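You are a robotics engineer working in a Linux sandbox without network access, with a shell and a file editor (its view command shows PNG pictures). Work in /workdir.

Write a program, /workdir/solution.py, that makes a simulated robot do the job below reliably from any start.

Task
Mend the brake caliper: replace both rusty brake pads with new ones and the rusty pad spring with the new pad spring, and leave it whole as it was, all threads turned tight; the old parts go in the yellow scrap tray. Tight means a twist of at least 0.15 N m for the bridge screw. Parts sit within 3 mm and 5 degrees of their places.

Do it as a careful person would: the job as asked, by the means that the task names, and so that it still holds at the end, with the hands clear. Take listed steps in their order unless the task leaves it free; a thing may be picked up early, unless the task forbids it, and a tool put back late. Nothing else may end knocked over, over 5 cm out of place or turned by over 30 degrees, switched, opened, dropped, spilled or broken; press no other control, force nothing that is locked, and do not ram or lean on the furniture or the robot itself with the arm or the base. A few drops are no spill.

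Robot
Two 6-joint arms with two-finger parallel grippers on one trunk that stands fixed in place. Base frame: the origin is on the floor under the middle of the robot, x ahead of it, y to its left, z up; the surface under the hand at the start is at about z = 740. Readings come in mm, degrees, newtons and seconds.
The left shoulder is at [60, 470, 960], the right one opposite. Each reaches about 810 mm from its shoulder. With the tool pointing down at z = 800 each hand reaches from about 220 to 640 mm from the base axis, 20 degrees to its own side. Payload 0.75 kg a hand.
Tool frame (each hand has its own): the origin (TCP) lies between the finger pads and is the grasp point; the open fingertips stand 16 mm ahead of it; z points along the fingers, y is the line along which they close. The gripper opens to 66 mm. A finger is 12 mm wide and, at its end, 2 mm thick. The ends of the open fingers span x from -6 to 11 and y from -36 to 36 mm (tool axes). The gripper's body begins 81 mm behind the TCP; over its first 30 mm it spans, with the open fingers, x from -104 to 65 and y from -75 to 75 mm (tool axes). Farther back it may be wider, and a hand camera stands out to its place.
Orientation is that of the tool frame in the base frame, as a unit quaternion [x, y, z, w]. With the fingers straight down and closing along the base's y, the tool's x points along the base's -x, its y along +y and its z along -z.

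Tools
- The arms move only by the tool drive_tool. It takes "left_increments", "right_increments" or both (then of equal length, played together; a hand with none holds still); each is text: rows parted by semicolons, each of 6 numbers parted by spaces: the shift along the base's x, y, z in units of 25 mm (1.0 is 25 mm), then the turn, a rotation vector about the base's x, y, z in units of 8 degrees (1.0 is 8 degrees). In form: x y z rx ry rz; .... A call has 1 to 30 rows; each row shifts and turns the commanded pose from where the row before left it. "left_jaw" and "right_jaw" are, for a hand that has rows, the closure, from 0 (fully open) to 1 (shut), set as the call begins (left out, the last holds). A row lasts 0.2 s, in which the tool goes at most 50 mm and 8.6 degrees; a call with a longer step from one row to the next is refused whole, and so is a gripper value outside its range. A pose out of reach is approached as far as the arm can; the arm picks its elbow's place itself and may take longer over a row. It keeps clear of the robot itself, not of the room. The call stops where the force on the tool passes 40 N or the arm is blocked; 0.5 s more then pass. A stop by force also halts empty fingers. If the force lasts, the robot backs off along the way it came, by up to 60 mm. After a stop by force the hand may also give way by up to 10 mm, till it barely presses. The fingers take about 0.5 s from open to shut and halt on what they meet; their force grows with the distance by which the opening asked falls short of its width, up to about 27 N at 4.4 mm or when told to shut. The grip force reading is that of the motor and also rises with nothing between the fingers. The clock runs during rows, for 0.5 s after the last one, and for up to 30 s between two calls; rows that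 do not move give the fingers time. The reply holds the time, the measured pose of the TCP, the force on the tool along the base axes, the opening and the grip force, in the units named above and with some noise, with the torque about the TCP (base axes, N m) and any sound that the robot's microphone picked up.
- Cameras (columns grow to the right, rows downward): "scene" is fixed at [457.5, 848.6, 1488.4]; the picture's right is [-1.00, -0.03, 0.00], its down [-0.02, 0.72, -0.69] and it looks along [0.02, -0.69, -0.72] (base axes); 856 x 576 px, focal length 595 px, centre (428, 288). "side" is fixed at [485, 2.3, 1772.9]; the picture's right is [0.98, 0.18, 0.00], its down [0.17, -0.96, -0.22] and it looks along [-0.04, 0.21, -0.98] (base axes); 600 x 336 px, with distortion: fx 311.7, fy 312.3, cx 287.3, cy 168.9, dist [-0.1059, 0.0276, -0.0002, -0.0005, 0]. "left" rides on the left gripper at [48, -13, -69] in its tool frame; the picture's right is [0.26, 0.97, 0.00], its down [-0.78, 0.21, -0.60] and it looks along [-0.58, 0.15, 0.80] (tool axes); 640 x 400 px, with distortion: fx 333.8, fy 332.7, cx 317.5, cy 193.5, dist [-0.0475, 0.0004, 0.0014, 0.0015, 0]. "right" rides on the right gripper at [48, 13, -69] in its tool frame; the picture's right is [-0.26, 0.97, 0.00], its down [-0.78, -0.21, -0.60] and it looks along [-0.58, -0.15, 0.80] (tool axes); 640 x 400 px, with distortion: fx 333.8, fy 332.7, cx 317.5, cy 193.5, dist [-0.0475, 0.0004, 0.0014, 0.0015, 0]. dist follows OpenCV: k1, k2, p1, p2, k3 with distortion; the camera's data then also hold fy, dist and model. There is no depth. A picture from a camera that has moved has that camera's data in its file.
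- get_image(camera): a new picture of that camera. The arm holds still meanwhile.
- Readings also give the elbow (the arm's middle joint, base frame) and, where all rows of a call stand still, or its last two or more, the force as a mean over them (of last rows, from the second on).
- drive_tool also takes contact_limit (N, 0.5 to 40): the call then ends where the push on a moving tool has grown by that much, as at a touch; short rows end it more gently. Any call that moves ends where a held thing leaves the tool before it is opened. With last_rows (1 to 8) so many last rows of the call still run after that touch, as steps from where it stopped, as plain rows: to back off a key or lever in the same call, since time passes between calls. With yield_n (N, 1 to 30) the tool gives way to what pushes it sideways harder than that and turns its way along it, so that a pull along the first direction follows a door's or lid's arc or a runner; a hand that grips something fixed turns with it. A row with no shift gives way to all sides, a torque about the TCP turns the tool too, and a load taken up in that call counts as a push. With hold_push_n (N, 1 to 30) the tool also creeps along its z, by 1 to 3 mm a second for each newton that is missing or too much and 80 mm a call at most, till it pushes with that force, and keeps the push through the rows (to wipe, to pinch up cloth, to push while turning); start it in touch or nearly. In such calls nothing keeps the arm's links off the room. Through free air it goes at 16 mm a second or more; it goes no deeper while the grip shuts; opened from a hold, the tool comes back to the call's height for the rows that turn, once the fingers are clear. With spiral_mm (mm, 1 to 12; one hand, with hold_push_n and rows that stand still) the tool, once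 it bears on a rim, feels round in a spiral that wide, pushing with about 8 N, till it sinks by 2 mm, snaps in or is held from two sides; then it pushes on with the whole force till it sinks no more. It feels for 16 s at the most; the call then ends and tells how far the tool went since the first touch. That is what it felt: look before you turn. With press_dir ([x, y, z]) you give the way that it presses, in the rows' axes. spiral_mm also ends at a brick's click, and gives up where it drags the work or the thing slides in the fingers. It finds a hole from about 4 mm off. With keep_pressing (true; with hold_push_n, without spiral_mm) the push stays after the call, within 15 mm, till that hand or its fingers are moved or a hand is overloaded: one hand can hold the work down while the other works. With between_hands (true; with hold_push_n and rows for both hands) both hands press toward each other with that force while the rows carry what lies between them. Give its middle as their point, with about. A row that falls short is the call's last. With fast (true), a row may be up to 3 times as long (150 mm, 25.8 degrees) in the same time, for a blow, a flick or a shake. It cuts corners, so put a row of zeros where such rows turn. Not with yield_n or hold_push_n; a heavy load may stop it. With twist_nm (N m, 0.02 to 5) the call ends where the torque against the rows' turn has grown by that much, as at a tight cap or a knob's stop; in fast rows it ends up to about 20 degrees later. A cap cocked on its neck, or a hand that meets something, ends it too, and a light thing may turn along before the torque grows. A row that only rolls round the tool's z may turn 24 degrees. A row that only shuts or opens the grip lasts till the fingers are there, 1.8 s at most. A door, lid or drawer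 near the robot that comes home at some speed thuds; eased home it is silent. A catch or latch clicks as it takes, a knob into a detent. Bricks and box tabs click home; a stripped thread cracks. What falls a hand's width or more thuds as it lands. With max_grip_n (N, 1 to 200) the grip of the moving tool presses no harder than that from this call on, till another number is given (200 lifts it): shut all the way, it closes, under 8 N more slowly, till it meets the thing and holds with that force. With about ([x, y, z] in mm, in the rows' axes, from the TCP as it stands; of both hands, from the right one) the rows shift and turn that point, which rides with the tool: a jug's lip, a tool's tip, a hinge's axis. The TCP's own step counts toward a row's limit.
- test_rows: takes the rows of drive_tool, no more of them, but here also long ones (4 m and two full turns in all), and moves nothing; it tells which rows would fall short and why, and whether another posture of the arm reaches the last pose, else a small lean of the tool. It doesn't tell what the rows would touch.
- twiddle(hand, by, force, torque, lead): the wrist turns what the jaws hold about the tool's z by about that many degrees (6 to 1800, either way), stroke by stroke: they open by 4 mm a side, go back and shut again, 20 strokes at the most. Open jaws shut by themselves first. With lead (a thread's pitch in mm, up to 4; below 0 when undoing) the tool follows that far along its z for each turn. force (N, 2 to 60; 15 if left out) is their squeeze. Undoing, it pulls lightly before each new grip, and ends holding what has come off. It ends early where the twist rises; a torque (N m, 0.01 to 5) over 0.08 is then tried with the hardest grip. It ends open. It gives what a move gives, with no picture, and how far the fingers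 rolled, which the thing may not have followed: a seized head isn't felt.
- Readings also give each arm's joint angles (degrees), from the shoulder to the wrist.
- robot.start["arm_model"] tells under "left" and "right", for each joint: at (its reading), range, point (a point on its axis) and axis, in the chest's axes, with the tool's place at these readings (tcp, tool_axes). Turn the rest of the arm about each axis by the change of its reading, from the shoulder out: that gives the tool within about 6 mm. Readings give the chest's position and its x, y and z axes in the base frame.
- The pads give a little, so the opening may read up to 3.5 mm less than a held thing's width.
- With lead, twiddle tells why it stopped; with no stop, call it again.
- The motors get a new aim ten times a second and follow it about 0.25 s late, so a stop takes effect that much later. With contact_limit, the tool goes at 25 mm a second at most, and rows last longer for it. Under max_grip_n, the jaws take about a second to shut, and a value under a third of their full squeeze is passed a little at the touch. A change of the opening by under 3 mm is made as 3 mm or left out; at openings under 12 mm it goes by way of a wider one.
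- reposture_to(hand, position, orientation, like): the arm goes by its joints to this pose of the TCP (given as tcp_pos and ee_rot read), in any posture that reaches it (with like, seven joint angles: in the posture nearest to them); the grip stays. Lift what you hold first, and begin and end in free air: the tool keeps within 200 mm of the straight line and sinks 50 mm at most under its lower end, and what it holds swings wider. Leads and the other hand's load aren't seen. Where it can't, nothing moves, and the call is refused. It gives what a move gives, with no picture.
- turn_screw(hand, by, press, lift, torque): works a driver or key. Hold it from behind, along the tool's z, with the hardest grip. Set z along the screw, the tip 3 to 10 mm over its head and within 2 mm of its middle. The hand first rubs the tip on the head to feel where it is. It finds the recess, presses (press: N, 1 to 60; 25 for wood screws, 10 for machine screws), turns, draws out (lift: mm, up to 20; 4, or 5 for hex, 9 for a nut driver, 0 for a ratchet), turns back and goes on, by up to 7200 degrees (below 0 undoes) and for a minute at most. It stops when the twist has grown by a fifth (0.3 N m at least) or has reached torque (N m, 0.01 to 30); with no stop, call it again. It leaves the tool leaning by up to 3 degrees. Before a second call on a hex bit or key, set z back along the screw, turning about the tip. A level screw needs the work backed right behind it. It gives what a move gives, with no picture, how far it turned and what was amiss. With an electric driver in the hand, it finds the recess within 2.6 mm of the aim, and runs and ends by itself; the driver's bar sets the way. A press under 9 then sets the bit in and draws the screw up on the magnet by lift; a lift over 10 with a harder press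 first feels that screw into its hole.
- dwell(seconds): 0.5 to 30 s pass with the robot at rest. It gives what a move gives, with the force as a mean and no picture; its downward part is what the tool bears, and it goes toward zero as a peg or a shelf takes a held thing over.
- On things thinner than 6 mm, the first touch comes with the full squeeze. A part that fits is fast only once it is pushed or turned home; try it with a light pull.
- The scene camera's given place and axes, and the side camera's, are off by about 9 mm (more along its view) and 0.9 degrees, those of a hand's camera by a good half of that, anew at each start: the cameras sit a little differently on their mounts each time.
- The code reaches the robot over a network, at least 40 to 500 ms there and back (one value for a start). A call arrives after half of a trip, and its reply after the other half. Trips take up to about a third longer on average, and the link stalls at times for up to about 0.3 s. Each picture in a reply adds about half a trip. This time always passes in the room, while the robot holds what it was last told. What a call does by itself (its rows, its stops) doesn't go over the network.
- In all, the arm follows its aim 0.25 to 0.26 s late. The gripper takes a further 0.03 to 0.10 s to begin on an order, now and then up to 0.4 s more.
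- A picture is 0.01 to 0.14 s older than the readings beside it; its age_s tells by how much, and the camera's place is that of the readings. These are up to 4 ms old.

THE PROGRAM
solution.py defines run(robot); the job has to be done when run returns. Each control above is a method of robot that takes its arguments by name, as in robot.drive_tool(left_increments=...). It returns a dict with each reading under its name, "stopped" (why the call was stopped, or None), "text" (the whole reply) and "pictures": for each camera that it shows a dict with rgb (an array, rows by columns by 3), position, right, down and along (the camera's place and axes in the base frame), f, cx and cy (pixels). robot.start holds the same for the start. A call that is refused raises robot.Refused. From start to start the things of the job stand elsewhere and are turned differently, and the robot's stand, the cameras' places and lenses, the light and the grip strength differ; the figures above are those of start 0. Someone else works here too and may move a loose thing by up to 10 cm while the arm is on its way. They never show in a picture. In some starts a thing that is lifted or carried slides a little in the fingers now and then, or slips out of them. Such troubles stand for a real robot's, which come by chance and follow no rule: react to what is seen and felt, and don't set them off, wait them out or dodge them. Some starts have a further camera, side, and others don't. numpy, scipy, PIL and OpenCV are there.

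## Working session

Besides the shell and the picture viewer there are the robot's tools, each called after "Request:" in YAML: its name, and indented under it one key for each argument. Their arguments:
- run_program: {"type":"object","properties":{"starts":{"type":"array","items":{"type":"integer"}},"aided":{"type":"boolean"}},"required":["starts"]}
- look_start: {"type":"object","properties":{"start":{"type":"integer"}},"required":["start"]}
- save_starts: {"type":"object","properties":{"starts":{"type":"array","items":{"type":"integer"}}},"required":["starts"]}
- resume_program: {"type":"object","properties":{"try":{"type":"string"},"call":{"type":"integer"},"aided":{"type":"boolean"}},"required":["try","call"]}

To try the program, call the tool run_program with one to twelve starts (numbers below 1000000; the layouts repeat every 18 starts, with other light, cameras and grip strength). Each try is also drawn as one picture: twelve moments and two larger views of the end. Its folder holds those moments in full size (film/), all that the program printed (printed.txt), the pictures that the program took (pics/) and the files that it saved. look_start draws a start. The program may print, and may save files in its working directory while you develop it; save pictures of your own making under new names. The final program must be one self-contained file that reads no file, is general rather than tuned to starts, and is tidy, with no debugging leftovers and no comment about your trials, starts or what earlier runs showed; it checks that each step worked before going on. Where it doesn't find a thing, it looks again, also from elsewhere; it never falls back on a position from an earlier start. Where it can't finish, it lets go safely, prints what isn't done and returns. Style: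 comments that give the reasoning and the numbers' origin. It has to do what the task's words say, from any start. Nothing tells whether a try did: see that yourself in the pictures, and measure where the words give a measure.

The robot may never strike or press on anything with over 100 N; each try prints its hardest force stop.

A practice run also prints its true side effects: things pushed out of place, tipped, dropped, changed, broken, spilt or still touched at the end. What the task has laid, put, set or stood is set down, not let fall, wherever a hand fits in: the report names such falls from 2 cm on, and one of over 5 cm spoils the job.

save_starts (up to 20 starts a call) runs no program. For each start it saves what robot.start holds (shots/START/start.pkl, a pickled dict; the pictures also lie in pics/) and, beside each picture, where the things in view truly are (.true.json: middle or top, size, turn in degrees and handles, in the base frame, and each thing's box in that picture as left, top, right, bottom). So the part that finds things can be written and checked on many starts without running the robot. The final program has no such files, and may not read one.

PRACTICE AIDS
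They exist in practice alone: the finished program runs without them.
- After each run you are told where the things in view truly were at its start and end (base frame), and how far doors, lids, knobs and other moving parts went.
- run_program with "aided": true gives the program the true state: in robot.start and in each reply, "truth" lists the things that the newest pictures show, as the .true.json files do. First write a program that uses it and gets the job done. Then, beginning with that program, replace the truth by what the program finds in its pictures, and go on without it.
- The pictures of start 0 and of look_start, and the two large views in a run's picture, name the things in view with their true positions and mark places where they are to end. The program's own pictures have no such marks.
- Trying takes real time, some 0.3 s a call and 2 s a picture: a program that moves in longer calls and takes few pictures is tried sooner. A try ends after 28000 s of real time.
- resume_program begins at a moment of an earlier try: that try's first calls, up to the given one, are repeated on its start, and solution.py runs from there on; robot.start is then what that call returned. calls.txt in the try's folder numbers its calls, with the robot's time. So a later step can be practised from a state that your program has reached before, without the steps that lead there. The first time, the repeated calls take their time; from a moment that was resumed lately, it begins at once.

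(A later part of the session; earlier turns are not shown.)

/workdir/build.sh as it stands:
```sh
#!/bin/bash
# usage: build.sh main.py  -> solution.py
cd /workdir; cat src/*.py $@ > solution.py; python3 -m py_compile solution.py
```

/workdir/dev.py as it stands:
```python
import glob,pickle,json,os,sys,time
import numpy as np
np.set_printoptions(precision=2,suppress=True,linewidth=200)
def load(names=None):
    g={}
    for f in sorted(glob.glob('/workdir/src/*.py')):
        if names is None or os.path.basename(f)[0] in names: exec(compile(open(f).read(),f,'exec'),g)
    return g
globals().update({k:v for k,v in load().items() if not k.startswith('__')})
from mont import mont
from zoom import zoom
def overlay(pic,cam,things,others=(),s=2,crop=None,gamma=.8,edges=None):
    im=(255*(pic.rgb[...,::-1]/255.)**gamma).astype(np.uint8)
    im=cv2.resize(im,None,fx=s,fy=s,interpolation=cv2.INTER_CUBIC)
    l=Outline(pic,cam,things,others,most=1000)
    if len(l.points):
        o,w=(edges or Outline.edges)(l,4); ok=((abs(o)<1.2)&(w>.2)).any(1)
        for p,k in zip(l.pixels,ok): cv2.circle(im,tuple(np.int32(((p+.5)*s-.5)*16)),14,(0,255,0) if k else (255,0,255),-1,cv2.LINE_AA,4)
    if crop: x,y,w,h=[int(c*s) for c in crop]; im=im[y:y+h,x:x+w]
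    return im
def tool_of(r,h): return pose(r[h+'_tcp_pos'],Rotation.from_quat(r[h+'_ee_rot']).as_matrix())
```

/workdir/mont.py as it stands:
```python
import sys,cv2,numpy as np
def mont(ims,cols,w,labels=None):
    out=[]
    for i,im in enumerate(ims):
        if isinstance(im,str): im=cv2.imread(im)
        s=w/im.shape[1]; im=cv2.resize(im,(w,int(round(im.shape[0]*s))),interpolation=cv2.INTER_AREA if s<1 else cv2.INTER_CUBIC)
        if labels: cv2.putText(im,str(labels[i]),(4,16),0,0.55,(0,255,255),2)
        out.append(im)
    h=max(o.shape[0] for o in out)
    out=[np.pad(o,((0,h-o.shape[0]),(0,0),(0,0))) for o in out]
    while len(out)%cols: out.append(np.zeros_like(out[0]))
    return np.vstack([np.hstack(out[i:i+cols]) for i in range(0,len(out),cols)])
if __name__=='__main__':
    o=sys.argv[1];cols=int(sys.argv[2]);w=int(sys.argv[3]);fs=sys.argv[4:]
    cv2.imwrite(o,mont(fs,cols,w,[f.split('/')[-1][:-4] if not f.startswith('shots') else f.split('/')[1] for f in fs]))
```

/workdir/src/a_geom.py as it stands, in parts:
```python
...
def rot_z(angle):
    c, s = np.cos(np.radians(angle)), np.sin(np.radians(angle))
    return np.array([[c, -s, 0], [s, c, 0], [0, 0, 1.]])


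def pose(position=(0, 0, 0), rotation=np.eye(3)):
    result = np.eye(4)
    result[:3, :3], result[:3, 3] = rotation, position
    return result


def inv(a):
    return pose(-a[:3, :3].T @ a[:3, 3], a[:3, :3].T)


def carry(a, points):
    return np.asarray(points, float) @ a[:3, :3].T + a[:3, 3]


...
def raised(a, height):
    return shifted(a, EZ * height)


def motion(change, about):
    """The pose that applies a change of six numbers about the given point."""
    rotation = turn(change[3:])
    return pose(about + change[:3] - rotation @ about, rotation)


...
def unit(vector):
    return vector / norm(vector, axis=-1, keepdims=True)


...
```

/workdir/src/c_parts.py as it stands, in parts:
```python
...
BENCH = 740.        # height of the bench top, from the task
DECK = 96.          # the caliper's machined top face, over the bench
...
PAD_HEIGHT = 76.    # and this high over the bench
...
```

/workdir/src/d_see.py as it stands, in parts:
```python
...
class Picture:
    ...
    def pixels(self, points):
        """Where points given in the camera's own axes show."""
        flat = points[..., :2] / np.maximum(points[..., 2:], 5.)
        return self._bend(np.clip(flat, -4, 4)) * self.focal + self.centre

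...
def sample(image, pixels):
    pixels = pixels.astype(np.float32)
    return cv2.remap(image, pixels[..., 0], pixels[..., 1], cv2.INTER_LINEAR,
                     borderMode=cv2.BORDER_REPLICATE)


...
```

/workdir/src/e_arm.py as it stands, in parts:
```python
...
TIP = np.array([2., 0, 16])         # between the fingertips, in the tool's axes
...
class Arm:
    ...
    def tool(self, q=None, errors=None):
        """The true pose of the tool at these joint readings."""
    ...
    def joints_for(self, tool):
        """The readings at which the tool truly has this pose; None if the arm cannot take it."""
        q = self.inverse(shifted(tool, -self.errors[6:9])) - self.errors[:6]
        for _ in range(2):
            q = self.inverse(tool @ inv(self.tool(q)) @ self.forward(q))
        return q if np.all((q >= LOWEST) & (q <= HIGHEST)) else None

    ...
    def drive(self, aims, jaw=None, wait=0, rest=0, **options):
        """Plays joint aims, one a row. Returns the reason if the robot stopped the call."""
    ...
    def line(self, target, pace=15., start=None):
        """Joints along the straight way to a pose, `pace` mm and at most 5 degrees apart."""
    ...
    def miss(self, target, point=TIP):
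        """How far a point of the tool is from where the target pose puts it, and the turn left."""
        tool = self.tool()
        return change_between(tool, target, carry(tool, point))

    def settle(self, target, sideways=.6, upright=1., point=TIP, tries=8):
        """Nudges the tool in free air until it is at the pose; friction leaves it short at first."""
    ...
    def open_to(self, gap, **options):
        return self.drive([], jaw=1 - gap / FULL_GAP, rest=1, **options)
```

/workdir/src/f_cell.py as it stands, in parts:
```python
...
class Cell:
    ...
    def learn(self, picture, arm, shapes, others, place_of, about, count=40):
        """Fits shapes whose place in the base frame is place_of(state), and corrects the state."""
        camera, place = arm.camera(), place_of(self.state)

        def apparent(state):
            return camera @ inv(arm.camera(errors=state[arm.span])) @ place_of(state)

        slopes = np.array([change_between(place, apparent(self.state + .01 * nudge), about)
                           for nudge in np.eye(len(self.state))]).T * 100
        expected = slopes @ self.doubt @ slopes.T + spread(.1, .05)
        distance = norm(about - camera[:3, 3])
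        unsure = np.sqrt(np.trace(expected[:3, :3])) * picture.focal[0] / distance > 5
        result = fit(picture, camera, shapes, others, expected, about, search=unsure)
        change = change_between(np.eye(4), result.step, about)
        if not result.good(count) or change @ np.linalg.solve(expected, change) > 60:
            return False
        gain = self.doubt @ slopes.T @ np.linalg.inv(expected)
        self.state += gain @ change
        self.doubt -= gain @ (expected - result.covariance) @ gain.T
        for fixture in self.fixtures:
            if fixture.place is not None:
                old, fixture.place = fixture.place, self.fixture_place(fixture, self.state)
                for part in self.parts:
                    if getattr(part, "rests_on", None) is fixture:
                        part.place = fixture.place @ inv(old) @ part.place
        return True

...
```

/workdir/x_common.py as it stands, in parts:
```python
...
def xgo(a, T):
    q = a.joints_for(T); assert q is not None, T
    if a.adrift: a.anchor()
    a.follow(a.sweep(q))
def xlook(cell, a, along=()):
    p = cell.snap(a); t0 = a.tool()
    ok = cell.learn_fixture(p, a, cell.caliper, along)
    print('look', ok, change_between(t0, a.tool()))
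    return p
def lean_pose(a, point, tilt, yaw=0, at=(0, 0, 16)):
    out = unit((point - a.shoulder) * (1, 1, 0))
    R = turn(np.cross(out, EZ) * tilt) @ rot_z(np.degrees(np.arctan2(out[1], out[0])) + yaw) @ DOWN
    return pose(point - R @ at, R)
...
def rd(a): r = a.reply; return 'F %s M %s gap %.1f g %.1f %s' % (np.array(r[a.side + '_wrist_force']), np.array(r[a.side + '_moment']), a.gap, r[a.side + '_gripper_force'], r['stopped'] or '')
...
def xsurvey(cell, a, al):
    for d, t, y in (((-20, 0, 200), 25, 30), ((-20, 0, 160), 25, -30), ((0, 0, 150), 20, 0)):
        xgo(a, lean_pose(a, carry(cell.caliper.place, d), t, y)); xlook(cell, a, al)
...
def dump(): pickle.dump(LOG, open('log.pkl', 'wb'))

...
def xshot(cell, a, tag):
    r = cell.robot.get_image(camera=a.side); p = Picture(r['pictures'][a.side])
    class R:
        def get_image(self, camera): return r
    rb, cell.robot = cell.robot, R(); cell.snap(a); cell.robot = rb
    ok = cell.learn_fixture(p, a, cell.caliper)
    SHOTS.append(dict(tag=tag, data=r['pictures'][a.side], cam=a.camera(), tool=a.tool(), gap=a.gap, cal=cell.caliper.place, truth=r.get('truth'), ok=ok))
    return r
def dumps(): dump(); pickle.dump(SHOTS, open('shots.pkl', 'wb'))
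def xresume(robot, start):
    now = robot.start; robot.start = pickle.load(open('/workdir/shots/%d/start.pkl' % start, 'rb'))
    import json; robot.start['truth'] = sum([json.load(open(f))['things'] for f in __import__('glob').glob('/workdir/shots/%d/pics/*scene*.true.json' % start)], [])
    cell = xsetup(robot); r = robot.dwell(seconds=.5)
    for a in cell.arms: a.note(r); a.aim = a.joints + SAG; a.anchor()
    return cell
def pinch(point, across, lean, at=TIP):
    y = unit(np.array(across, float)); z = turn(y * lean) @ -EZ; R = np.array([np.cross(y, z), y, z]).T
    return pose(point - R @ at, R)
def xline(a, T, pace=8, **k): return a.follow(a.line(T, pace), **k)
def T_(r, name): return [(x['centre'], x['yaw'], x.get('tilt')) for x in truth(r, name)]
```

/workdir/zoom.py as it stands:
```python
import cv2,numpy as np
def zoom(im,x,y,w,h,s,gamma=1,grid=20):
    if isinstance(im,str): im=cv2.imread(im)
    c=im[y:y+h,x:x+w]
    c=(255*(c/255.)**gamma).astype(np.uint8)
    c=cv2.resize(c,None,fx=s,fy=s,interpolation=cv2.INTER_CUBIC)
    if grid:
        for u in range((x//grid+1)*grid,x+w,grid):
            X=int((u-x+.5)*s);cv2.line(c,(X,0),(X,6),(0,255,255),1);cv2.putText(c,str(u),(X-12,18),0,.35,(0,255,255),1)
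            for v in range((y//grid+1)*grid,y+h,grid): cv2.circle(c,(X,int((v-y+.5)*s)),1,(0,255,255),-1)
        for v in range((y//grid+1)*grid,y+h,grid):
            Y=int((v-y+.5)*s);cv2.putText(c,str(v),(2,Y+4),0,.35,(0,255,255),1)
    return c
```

```bash
cd /workdir && ls runs | tail -2 && ls runs/014*/pics | head -50 | tr '\n' ' '
```

```text
013_start4
014_start4
306_left.json 306_left.png 311_left.json 311_left.png 313_left.json 313_left.png 315_left.json 315_left.png 319_left.json 319_left.png 324_left.json 324_left.png 327_left.json 327_left.png 331_left.json 331_left.png 334_left.json 334_left.png 338_left.json 338_left.png 343_left.json 343_left.png 354_left.json 354_left.png 356_left.json 356_left.png 358_left.json 358_left.png 363_left.json 363_left.png 366_left.json 366_left.png 370_left.json 370_left.png 
```

```bash
cd /workdir && python3 mont.py v/a.png 2 760 runs/014*/pics/{356,358,366,370}_left.png
```

```text
(no output)
```

View /workdir/v/a.png

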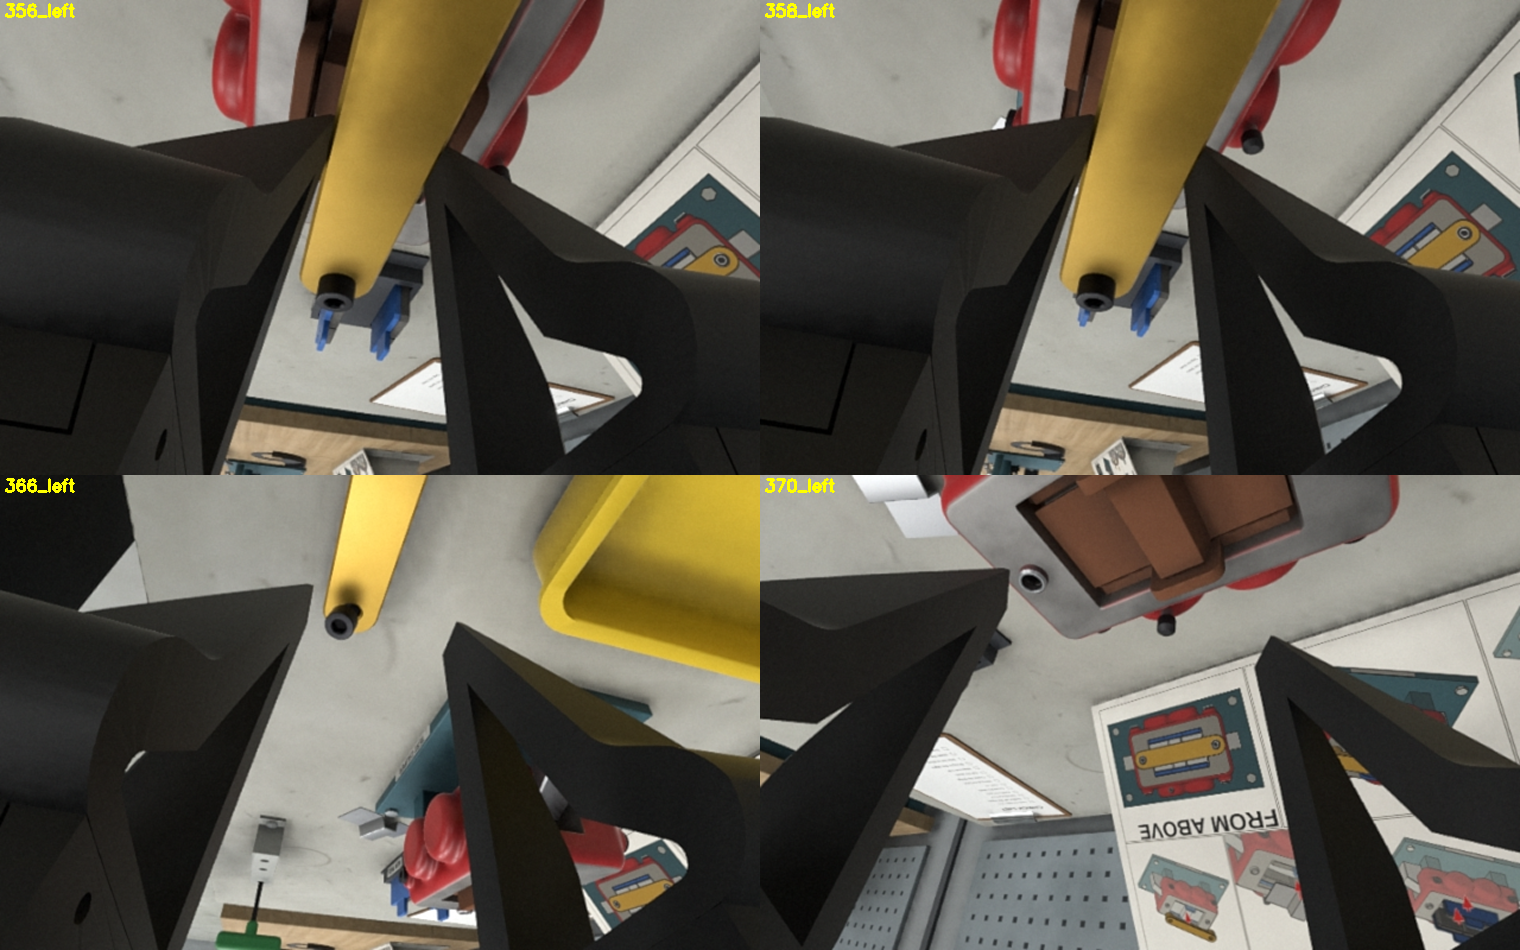

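```bash
cd /workdir && tail -2 runs/014*/calls.txt; cp runs/014*/shots.pkl s014.pkl; sed -i 's/if getattr(part, "rests_on", None) is fixture:/if part.place is not None and getattr(part, "rests_on", None) is fixture:/' src/f_cell.py
cat >> x_common.py <<'E'
def view_pose(a, point, dist, tilt, yaw, px=(0.05, -.22)):
    R = lean_pose(a, point, tilt, yaw)[:3, :3]; cam = pose(rotation=R) @ motion(a.errors[11:17], TIP) @ a.mount
    return pose(point - carry(cam, dist * unit(np.r_[px, 1])), R)
def xviews(cell, a, point, tag, views):
    for dist, t, y in views:
        T = view_pose(a, point, dist, t, y)
        if a.joints_for(T) is None: print('no view', dist, t, y); continue
        xgo(a, T); xshot(cell, a, tag)
E
cat > x5.py <<'E'
def run(robot):
  try:
    cell = xresume(robot, 4); a, b = cell.arms
    cell.bridge.place = None
    for s in cell.screws: s.place = None
    xsurvey(cell, a, [])
    C = lambda *p: carry(cell.caliper.place, p)
    V = ((150, 0, 0), (150, 5, 45), (150, 5, -45), (150, 12, 100), (150, 12, -100))
    xviews(cell, a, C(0, 0, DECK), 'spring in', V)
    G = lambda z: pinch(C(0, 0, DECK + z), (0, 1, 0), -16)
    xgo(a, G(35)); a.open_to(26); xlook(cell, a); xline(a, G(14)); print(a.settle(G(14))); xline(a, G(-1), 3); print(a.settle(G(-1), 1), a.miss(G(-1)))
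    a.drive([], jaw=1, rest=4); print(rd(a)); r = xshot(cell, a, 'spring gripped'); print(T_(r, 'rusty pad spring'))
    xline(a, G(45), 4); r = xshot(cell, a, 'spring up'); print(rd(a), T_(r, 'rusty pad spring'))
    B = lambda z: pinch(np.array([370, 60, BENCH + z]), (0, 1, 0), -5)
    xline(a, B(146), 20); r = xshot(cell, a, 'spring held'); xline(a, B(25), 15); xline(a, B(0), 2, touching=True); print(a.miss(B(5)))
    a.open_to(30); xline(a, B(80)); a.open_to(66); cell.oldspring.place = None
    xviews(cell, a, np.array([370, 60, 746.]), 'old spring', ((130, 0, 0), (130, 15, 40), (170, 20, -45), (170, 10, -90)))
    xgo(a, B(200)); xviews(cell, a, C(0, 0, DECK), 'pads in', V)
    for k, spot in ((-1, (340, 120)), (1, (400, 130))):
        G = lambda z: pinch(C(k * 23.15, 0, DECK + z), (1, 0, 0), -14)
        xgo(a, G(45)); a.open_to(14); xlook(cell, a); xline(a, G(18)); print(a.settle(G(18))); xline(a, G(4), 3); print(a.settle(G(4), 1), a.miss(G(4)))
        a.drive([], jaw=1, rest=4); print(rd(a)); r = xshot(cell, a, 'pad gripped'); print(T_(r, 'rusty brake pad'))
        xline(a, G(40), 4); r = xshot(cell, a, 'pad half'); print(rd(a), a.miss(G(40)), T_(r, 'rusty brake pad'))
        xline(a, G(75), 4); r = xshot(cell, a, 'pad up'); print(rd(a), a.miss(G(75)), T_(r, 'rusty brake pad'))
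        cell.old[k > 0].place = None
        B = lambda z: pinch(np.array([*spot, BENCH + 56 + z]), (1, 0, 0), -14)
        xline(a, B(120), 20); xline(a, B(15), 15); a.settle(B(15), 2, 2); xline(a, B(-4), 2, touching=True); print(a.miss(B(0)))
        a.open_to(8); a.open_to(20); xline(a, B(60)); r = xshot(cell, a, 'pad stands'); print(T_(r, 'rusty brake pad')); xline(a, B(130))
    a.open_to(66); xviews(cell, a, C(0, 0, DECK - 10), 'empty', V + ((170, -15, 0), (170, -10, 45), (170, -10, -45)))
  finally: dumps()
E
./build.sh x_common.py x5.py
```

```text
319 787.7 s drive_tool
320 788.1 s get_image
```

Request:
resume_program:
  try: "014_start4"
  call: 320
  aided: true

```text
start 4: the program crashed; ended at 1009 s after 98 calls; force stops 0; side effects: bc worn1 is still touched; picture: runs/015_start4/film.png
truly, at the start (base frame, mm): new brake pad middle [498.0, -210.0, 776.0], turned -90.0 degrees; new brake pad middle [552.0, -210.0, 776.0], turned -90.0 degrees; new pad spring middle [430.0, -100.0, 746.0], turned 155.0 degrees; pad bridge middle [475.0, 50.0, 844.0], turned -90.0 degrees; bridge screw middle [475.0, 106.0, 843.0], turned -90.0 degrees; bridge screw middle [475.0, -6.0, 843.0], turned -90.0 degrees; rusty brake pad middle [456.0, 50.0, 816.0], turned -90.0 degrees; rusty brake pad middle [494.0, 50.0, 816.0], turned 90.0 degrees; rusty pad spring middle [475.0, 50.0, 836.0], turned -90.0 degrees; scrap top [485.0, 330.0, 744.0], turned -88.0 degrees; green t-handle hex key middle [320.0, -264.0, 800.0], turned -180.0 degrees; yellow scrap tray middle [485.0, 330.0, 760.0], turned -88.0 degrees
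truly, at the end (base frame, mm): new brake pad middle [498.0, -210.0, 776.0], turned -90.0 degrees; new brake pad middle [552.0, -210.0, 776.0], turned -90.0 degrees; new pad spring middle [430.0, -100.0, 746.0], turned 155.0 degrees; pad bridge middle [337.0, 234.0, 748.0], turned -89.0 degrees; bridge screw middle [336.0, 292.0, 756.0], turned -33.0 degrees; bridge screw middle [336.0, 179.0, 756.0], turned 157.0 degrees; rusty brake pad middle [341.0, 124.0, 772.0], turned -89.0 degrees; rusty brake pad middle [493.0, 51.0, 842.0], turned 90.0 degrees; rusty pad spring middle [368.0, 64.0, 746.0], turned -90.0 degrees; scrap top [485.0, 330.0, 744.0], turned -88.0 degrees; caliper leaflet middle [756.0, 80.0, 873.0], turned -87.0 degrees; green t-handle hex key middle [320.0, -264.0, 800.0], turned -180.0 degrees; yellow scrap tray middle [485.0, 330.0, 760.0], turned -88.0 degrees
fingers True [-3.79  0.64 -7.21 -0.47 -0.37 -0.13]
fingers True [ 6.69  4.84 -4.46 -0.15 -0.25  0.1 ]
look False [0. 0. 0. 0. 0. 0.]
look True [ 3.11 -7.47  3.81 -1.34 -2.41 -1.64]
look True [-0.89 -3.03 -0.1  -0.52  0.35 -2.89]
no view 150 0 0
look True [ 0.1  -0.02 -0.07  0.09  0.03 -0.23]
True
True [-0.01 -0.29  0.65 -0.11 -0.06 -0.3 ]
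F [-2.8  4.1  1.3] M [0.   0.09 0.06] gap 20.0 g 33.4 
[([475.0, 50.0, 837.0], -90.0, 0)]
F [ 2.6 -3.9 -6.4] M [-0.17 -0.23 -0.09] gap 20.0 g 33.5  [([474.0, 50.0, 879.0], -91.0, 0)]
[-0.53  1.39  1.38  0.57  0.26  0.13]
look True [-0.39 -0.06 -0.02  0.05  0.    0.01]
True
True [-0.11  0.04  0.74 -0.16  0.16  0.15]
F [-12.2  11.4   0.7] M [-0.09 -0.25 -0.02] gap 4.5 g 33.0 
[([457.0, 50.0, 816.0], -90.0, 0), ([493.0, 50.0, 816.0], 90.0, 0)]
F [  5.2  -4.4 -10.6] M [-0.33 -0.2  -0.02] gap 4.5 g 32.6  [ 0.2  -0.2   9.81 -0.42 -0.32  0.49] [([456.0, 50.0, 843.0], -90.0, 0), ([493.0, 50.0, 816.0], 90.0, 0)]
F [ 5.3 -6.5 -8.8] M [-0.15 -0.1   0.  ] gap 4.5 g 32.9  [ 0.96 -0.65 -0.41 -0.11 -0.23 -0.18] [([455.0, 51.0, 888.0], -89.0, 0), ([493.0, 50.0, 816.0], 90.0, 0)]
[ 0.34  1.27  0.3   0.52  0.08 -0.33]
[([341.0, 124.0, 772.0], -89.0, 0), ([493.0, 50.0, 816.0], 90.0, 0)]
look True [ 0.37  0.32  0.59 -0.04  0.03  0.1 ]
True
True [-0.28 -0.41  0.41 -0.23 -0.29  0.22]
F [-16.8  14.1  -0.6] M [-0.28 -0.11  0.03] gap 4.5 g 32.9 
[([341.0, 124.0, 772.0], -89.0, 0), ([494.0, 50.0, 816.0], 90.0, 0)]
F [  8.3  -6.8 -10.6] M [-0.3  -0.31  0.  ] gap 4.5 g 33.4  [ 0.74 -1.41  9.98 -0.68 -0.23  0.46] [([341.0, 124.0, 772.0], -89.0, 0), ([493.0, 51.0, 842.0], 90.0, 1)]
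Traceback (most recent call last):
  File "solution.py", line 912, in run
    xline(a, G(75), 4); r = xshot(cell, a, 'pad up'); print(rd(a), a.miss(G(75)), T_(r, 'rusty brake pad'))
    ~~~~~^^^^^^^^^^^^^
  File "solution.py", line 879, in xline
    def xline(a, T, pace=8, **k): return a.follow(a.line(T, pace), **k)
                                                  ~~~~~~^^^^^^^^^
  File "solution.py", line 639, in line
    raise Trouble("the %s arm cannot reach %s" % (self.side, target[:3, 3].round()))
<run_path>.Trouble: the left arm cannot reach [501.  45. 927.]
```

```bash
cd /workdir && grep -v '^look' runs/015*/printed.txt | head -14
```

```text
fingers True [-3.79  0.64 -7.21 -0.47 -0.37 -0.13]
fingers True [ 6.69  4.84 -4.46 -0.15 -0.25  0.1 ]
no view 150 0 0
True
True [-0.01 -0.29  0.65 -0.11 -0.06 -0.3 ]
F [-2.8  4.1  1.3] M [0.   0.09 0.06] gap 20.0 g 33.4 
[([475.0, 50.0, 837.0], -90.0, 0)]
F [ 2.6 -3.9 -6.4] M [-0.17 -0.23 -0.09] gap 20.0 g 33.5  [([474.0, 50.0, 879.0], -91.0, 0)]
[-0.53  1.39  1.38  0.57  0.26  0.13]
True
True [-0.11  0.04  0.74 -0.16  0.16  0.15]
F [-12.2  11.4   0.7] M [-0.09 -0.25 -0.02] gap 4.5 g 33.0 
[([457.0, 50.0, 816.0], -90.0, 0), ([493.0, 50.0, 816.0], 90.0, 0)]
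F [  5.2  -4.4 -10.6] M [-0.33 -0.2  -0.02] gap 4.5 g 32.6  [ 0.2  -0.2   9.81 -0.42 -0.32  0.49] [([456.0, 50.0, 843.0], -90.0, 0), ([493.0, 50.0, 816.0], 90.0, 0)]
```

```bash
cd /workdir && cp runs/015*/shots.pkl s015.pkl; cat > shv.py <<'E'
from dev import *
S=pickle.load(open(sys.argv[1],'rb'))
if len(sys.argv)==2: print([(i,s['tag'],int(s['ok'])) for i,s in enumerate(S)])
else:
    I=list(map(int,sys.argv[4:]));cv2.imwrite('v/a.png',mont([S[i]['data']['rgb'][...,::-1].copy() for i in I],int(sys.argv[2]),int(sys.argv[3]),['%d %s'%(i,S[i]['tag']) for i in I]))
E
python3 shv.py s015.pkl; tail -1 runs/015*/calls.txt;  python3 shv.py s015.pkl 3 560 0 4 5 7 8 9 11 13 16 17 18 19
```

```text
[(0, 'spring in', 1), (1, 'spring in', 1), (2, 'spring in', 1), (3, 'spring in', 1), (4, 'spring gripped', 1), (5, 'spring up', 1), (6, 'spring held', 1), (7, 'old spring', 1), (8, 'old spring', 1), (9, 'old spring', 1), (10, 'old spring', 1), (11, 'pads in', 1), (12, 'pads in', 1), (13, 'pads in', 1), (14, 'pads in', 1), (15, 'pads in', 1), (16, 'pad gripped', 1), (17, 'pad half', 1), (18, 'pad up', 1), (19, 'pad stands', 1), (20, 'pad gripped', 1), (21, 'pad half', 1)]
418 1008.2 s get_image
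```

View /workdir/v/a.png

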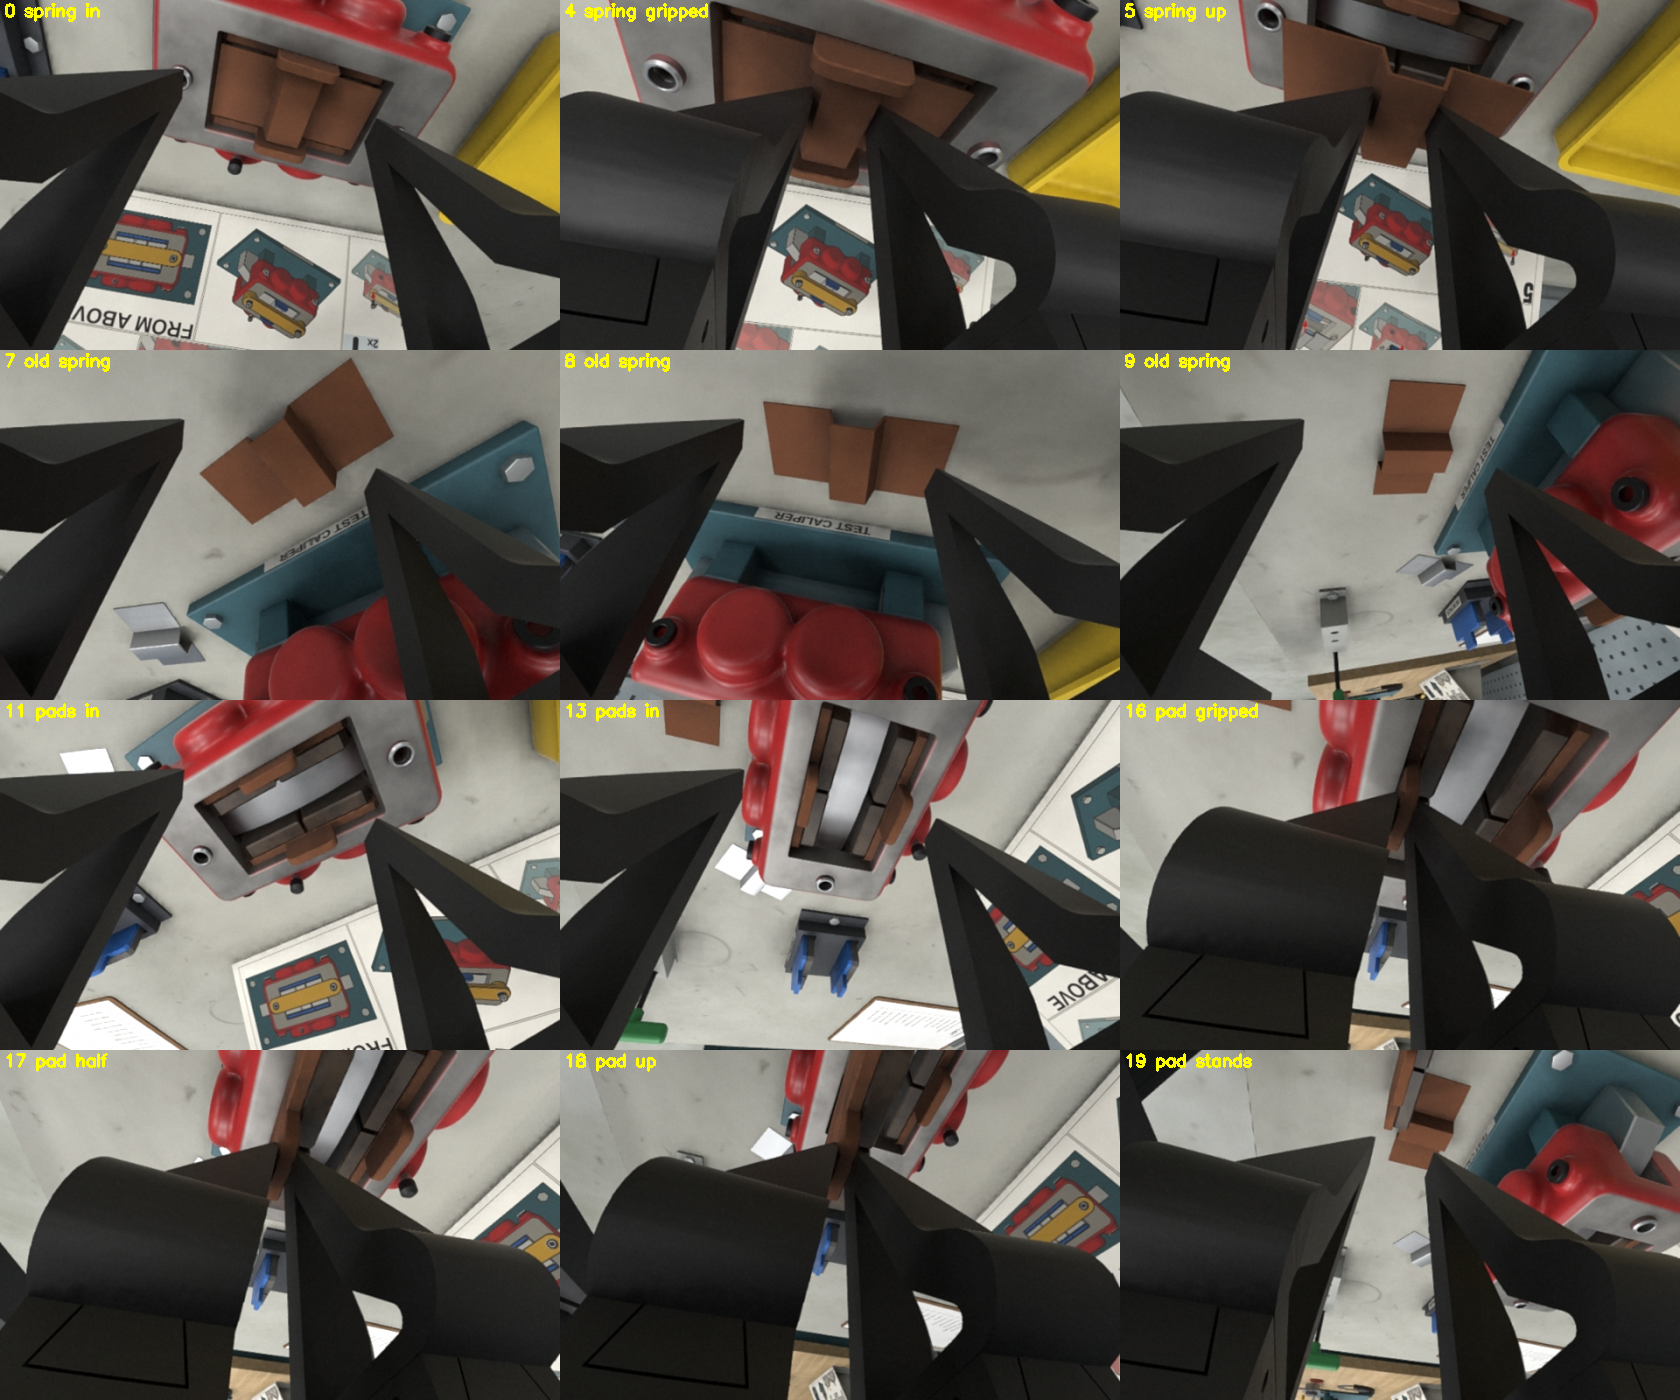

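```bash
cd /workdir && cat > x5.py <<'E'
def run(robot):
  try:
    cell = xresume(robot, 4); a, b = cell.arms
    xline(a, raised(a.tool(), -30), 4, touching=True); a.open_to(12); xline(a, raised(a.tool(), 30), 6); a.open_to(66)
    for s in cell.screws + [cell.bridge, cell.oldspring, cell.old[0]]: s.place = None
    C = lambda *p: carry(cell.caliper.place, p)
    V = ((150, 5, 45), (150, 5, -45), (150, 12, 100), (150, 12, -100))
    xviews(cell, a, C(0, 0, DECK), 'one in', V); pickle.dump((cell.state, cell.doubt), open('cal.pkl', 'wb'))
    G = lambda z, dx=0, dy=0: pinch(C(23.15 + dx, dy, DECK + z), (1, 0, 0), -24, (3, 0, 16))
    xgo(a, G(45)); a.open_to(14); xlook(cell, a); xline(a, G(18)); a.settle(G(18)); xline(a, G(4), 3); a.settle(G(4), 1)
    a.drive([], jaw=1, rest=4); H = inv(a.tool()) @ cell.old[1].place; cell.old[1].place = None
    P = lambda z, dx=0, dy=0: cell.caliper.place @ pose((18.5 + dx, dy, PAD_HEIGHT + z), rot_z(180)) @ inv(H)
    low = carry(H, (0, 0, -32))
    for dx, dy in ((0, 0), (1.5, 0), (-1.5, 0), (0, 2), (0, -2), (3, 0), (-3, 0), (0, 4), (0, -4), (-5, 0)):
        xline(a, P(40), 6); xline(a, P(58), 6); xlook(cell, a); T = P(55, dx, dy); ok = a.settle(T, .6, 1.5, low); m = a.miss(T, low)
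        xline(a, P(42, dx, dy), 2.5, touching=True); m1 = a.miss(P(42, dx, dy), low)
        if m1[2] > -7: xline(a, P(-4, dx, dy), 3, touching=True)
        r = robot.get_image(camera='left')
        print(dx, dy, ok, m[:3].round(1), m1[:3].round(1), a.miss(P(0), low).round(1), rd(a)[:22], [t for t in T_(r, 'rusty brake pad') if t[0][0] > 400])
    xline(a, P(58), 6); xviews(cell, a, C(0, 0, DECK), 'held', ())
    B = lambda z: pinch(np.array([340, -30, BENCH + 56 + z]), (1, 0, 0), -24, (3, 0, 16))
    xline(a, B(110), 20); xline(a, B(15), 15); a.settle(B(15), 2, 2); xline(a, B(-4), 2, touching=True)
    a.open_to(20); xline(a, B(130)); a.open_to(66); xviews(cell, a, C(0, 0, DECK - 10), 'empty', V + ((130, 5, 0), (130, -5, 0), (130, -5, -45)))
  finally: dumps()
E
./build.sh x_common.py x5.py
```

```text
(no output)
```

Request:
resume_program:
  try: "015_start4"
  call: 418
  aided: true

```text
start 4: the program ran to its end; ended at 1284 s after 164 calls; force stops 0; side effects: none; picture: runs/016_start4/film.png
truly, at the start (base frame, mm): new brake pad middle [498.0, -210.0, 776.0], turned -90.0 degrees; new brake pad middle [552.0, -210.0, 776.0], turned -90.0 degrees; new pad spring middle [430.0, -100.0, 746.0], turned 155.0 degrees; pad bridge middle [475.0, 50.0, 844.0], turned -90.0 degrees; bridge screw middle [475.0, 106.0, 843.0], turned -90.0 degrees; bridge screw middle [475.0, -6.0, 843.0], turned -90.0 degrees; rusty brake pad middle [456.0, 50.0, 816.0], turned -90.0 degrees; rusty brake pad middle [494.0, 50.0, 816.0], turned 90.0 degrees; rusty pad spring middle [475.0, 50.0, 836.0], turned -90.0 degrees; scrap top [485.0, 330.0, 744.0], turned -88.0 degrees; green t-handle hex key middle [320.0, -264.0, 800.0], turned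 -180.0 degrees; yellow scrap tray middle [485.0, 330.0, 760.0], turned -88.0 degrees
truly, at the end (base frame, mm): new brake pad middle [498.0, -210.0, 776.0], turned -90.0 degrees; new brake pad middle [552.0, -210.0, 776.0], turned -90.0 degrees; new pad spring middle [430.0, -100.0, 746.0], turned 155.0 degrees; pad bridge middle [337.0, 234.0, 748.0], turned -89.0 degrees; bridge screw middle [336.0, 292.0, 756.0], turned -33.0 degrees; bridge screw middle [336.0, 179.0, 756.0], turned 157.0 degrees; rusty brake pad middle [341.0, 124.0, 772.0], turned -89.0 degrees; rusty brake pad middle [342.0, -29.0, 772.0], turned 86.0 degrees; rusty pad spring middle [368.0, 64.0, 746.0], turned -90.0 degrees; scrap top [485.0, 330.0, 744.0], turned -88.0 degrees; caliper leaflet middle [756.0, 80.0, 873.0], turned -87.0 degrees; green t-handle hex key middle [320.0, -264.0, 800.0], turned -180.0 degrees; yellow scrap tray middle [485.0, 330.0, 760.0], turned -88.0 degrees
fingers True [-3.79  0.64 -7.21 -0.47 -0.37 -0.13]
fingers True [ 6.69  4.84 -4.46 -0.15 -0.25  0.1 ]
look True [ 0.74 -0.15  0.54 -0.08 -0.01 -0.37]
look True [-0.9  -0.63 -0.15 -0.    0.11  0.13]
0 0 False [-0.6  0.8  0.1] [-3.3  3.5 -9.7] [ -3.3   3.5 -51.7   1.    0.7  -0.2] F [ 2.1 -1.1  5.2] M [ [([497.0, 49.0, 868.0], 91.0, 1)]
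look True [ 0.32  0.32 -0.03  0.03  0.05  0.12]
1.5 0 False [2.7 1.1 2. ] [3.  0.9 0.1] [0.3 1.6 0.2 0.1 0.1 0.3] F [ 1.8 -0.9  6.6] M [ [([494.0, 49.0, 816.0], 90.0, 0)]
look False [ 0. -0.  0.  0.  0.  0.]
-1.5 0 True [ 0.  -0.2 -0.7] [ 1.2  1.  -0.8] [1.2 0.9 0.2 0.3 0.1 0.1] F [ 1.9 -0.2  4. ] M [ [([493.0, 50.0, 816.0], 91.0, 0)]
look False [ 0. -0.  0.  0.  0.  0.]
0 2 True [ 0.3  0.  -1. ] [-2.2  2.6 -9.6] [ -2.2   0.6 -51.6   0.8   0.3  -0.3] F [-0.1 -0.2 10. ] M [ [([496.0, 51.0, 868.0], 91.0, 0)]
look True [ 0.04  0.06 -0.03  0.    0.01  0.04]
0 -2 False [ 1.3  0.8 -0. ] [-0.5  1.7 -8.1] [ -0.4   3.7 -50.1   0.4   0.4   0.1] F [ 14.8 -10.    1.6]  [([494.0, 48.0, 867.0], 90.0, 0)]
look True [ 0.11  0.09  0.15  0.02  0.01 -0.06]
3 0 True [ 0.2  0.4 -0.2] [-0.9  2.5 -9.6] [ -3.9   2.5 -51.6   0.8   0.2   0.1] F [ 15.8 -11.9   5.5]  [([498.0, 49.0, 868.0], 91.0, 0)]
look False [-0. -0.  0.  0.  0.  0.]
-3 0 False [ 1.3  0.6 -0.6] [ 0.5  1.7 -2. ] [ -7.3   5.7 -30.    3.1   1.1  -2.2] F [ 2.5  0.2 25.5] M [ [([496.0, 49.0, 849.0], 90.0, 9)]
look False [0. 0. 0. 0. 0. 0.]
0 4 False [ 0.6 -0.2  2.2] [ 0.3  1.2 -5.2] [  0.9  17.7 -25.8   3.1   2.1   0.9] F [ 7.3 -8.5 19.5] M [ [([492.0, 49.0, 848.0], 91.0, 31)]
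look False [-0. -0.  0.  0.  0.  0.]
0 -4 False [-1.6  0.4 -5.2] [ -5.5   4.5 -18. ] [ -5.4   8.5 -60.    1.5   1.6  -0.1] F [-13.  11.  11.] M [ [([498.0, 57.0, 883.0], 92.0, 33)]
look False [ 0.  0. -0.  0.  0.  0.]
-5 0 False [-5.3 -1.6 -3.9] [ -7.9  -0.7 -16.7] [ -2.9  -0.8 -58.7   1.4   0.6  -1. ] F [ 2.6  2.4 27.8] M [ [([496.0, 64.0, 881.0], 91.0, 26)]
no view 130 -5 0
no view 130 -5 -45
```

```bash
cd /workdir && cp runs/016*/shots.pkl s016.pkl; cat > an6.py <<'E'
from dev import *
L=[]
for r in ('014','015','016'):
    l=pickle.load(open(glob.glob('runs/%s*/log.pkl'%r)[0],'rb')); L+=[(a,b) for a,b in zip(l,l[1:]) if b['side']=='left' and a['side']=='left' and b['n']>0]
ims=[]
for j in range(6):
    im=np.full((330,500,3),255,np.uint8)
    for y in np.arange(-3,3.1,.5): cv2.line(im,(0,int(165-y*50)),(500,int(165-y*50)),(150,)*3 if y%1==0 else (225,)*3)
    for x in (-3,-1,0,1,3): X=int(250+np.arcsinh(x*2)*70);cv2.line(im,(X,0),(X,330),(200,)*3)
    for a,b in L:
        d=b['q'][j]-a['q'][j];e=b['aim'][j]-b['q'][j]
        cv2.circle(im,(int(250+np.arcsinh(np.clip(d,-15,15)*2)*70),int(165-e*50)),2,(0,0,220) if b['gap']<6 else (200,0,0),-1)
    cv2.putText(im,'j%d lead vs move'%j,(5,15),0,.5,(0,0,0));ims.append(im)
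cv2.imwrite('v/a.png',mont(ims,3,500))
E
python3 an6.py
```

```text
(no output)
```

View /workdir/v/a.png

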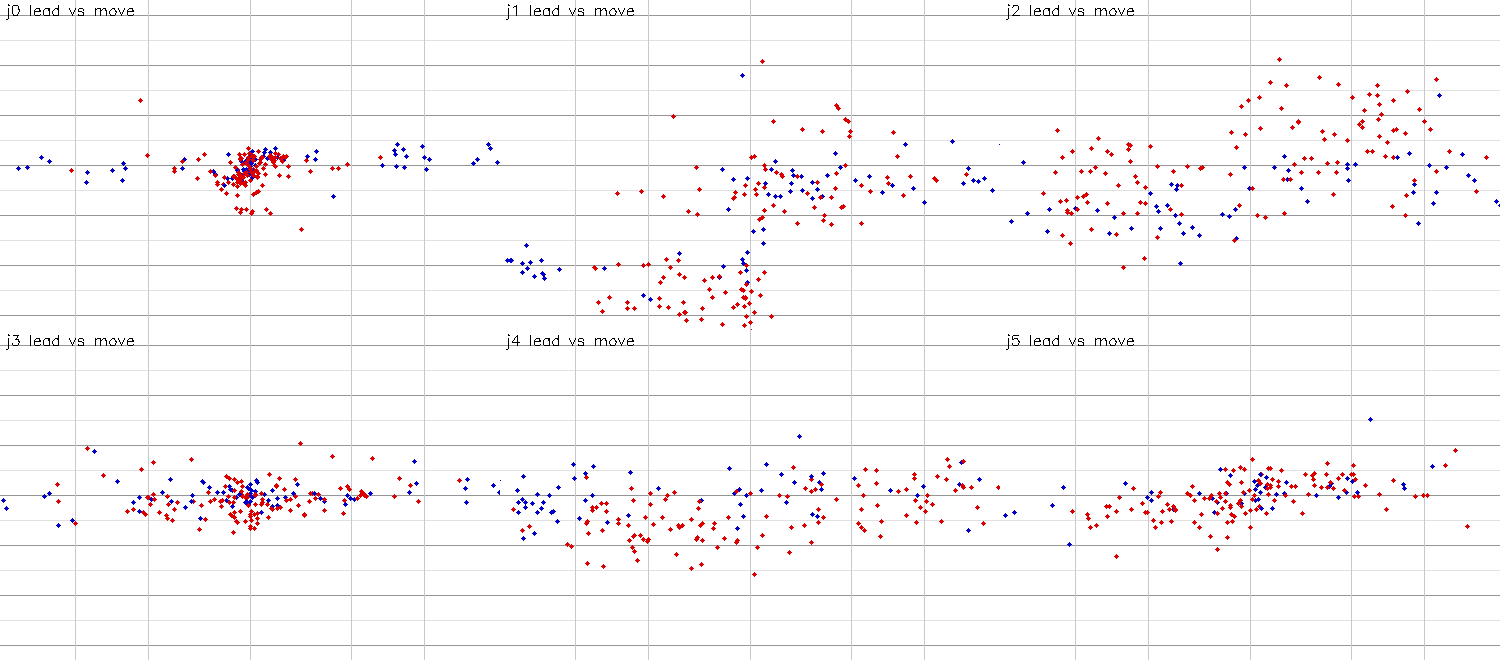

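```bash
cd /workdir && python3 shv.py s016.pkl; python3 - <<'E'
from dev import *
S=pickle.load(open('s016.pkl','rb'))
E=[s for s in S if s['tag']=='empty']
def ortho(s,z,sc=7):
    p=Picture(s['data']);g=np.stack(np.meshgrid(np.arange(-70,70,1/sc),np.arange(-40,40,1/sc)),-1)
    P=np.dstack([g[...,1],g[...,0],np.full(g.shape[:2],z)])
    px=p.pixels(carry(inv(s['cam'])@s['cal'],P));im=sample(p.rgb,px)[...,::-1]
    im=(255*(im/255)**.7).astype(np.uint8).copy()
    for x in (-26,-11,11,26):
        for y in range(-60,61,10): cv2.circle(im,(int((y+70)*sc),int((x+40)*sc)),1,(0,255,255),-1)
    for y in (-56,56): cv2.circle(im,(int((y+70)*sc),int(40*sc)),int(5*sc),(0,255,0),1)
    for y in (-42,42):
        for x in range(-25,26,5): cv2.circle(im,(int((y+70)*sc),int((x+40)*sc)),1,(0,255,255),-1)
    return im
cv2.imwrite('v/a.png',mont([ortho(E[0],96),ortho(E[1],96),ortho(E[1],78)]+[E[i]['data']['rgb'][...,::-1].copy() for i in (1,2,4)],2,800))
E
```

```text
[(0, 'one in', 1), (1, 'one in', 1), (2, 'one in', 1), (3, 'one in', 1), (4, 'empty', 1), (5, 'empty', 1), (6, 'empty', 1), (7, 'empty', 1), (8, 'empty', 1)]
```

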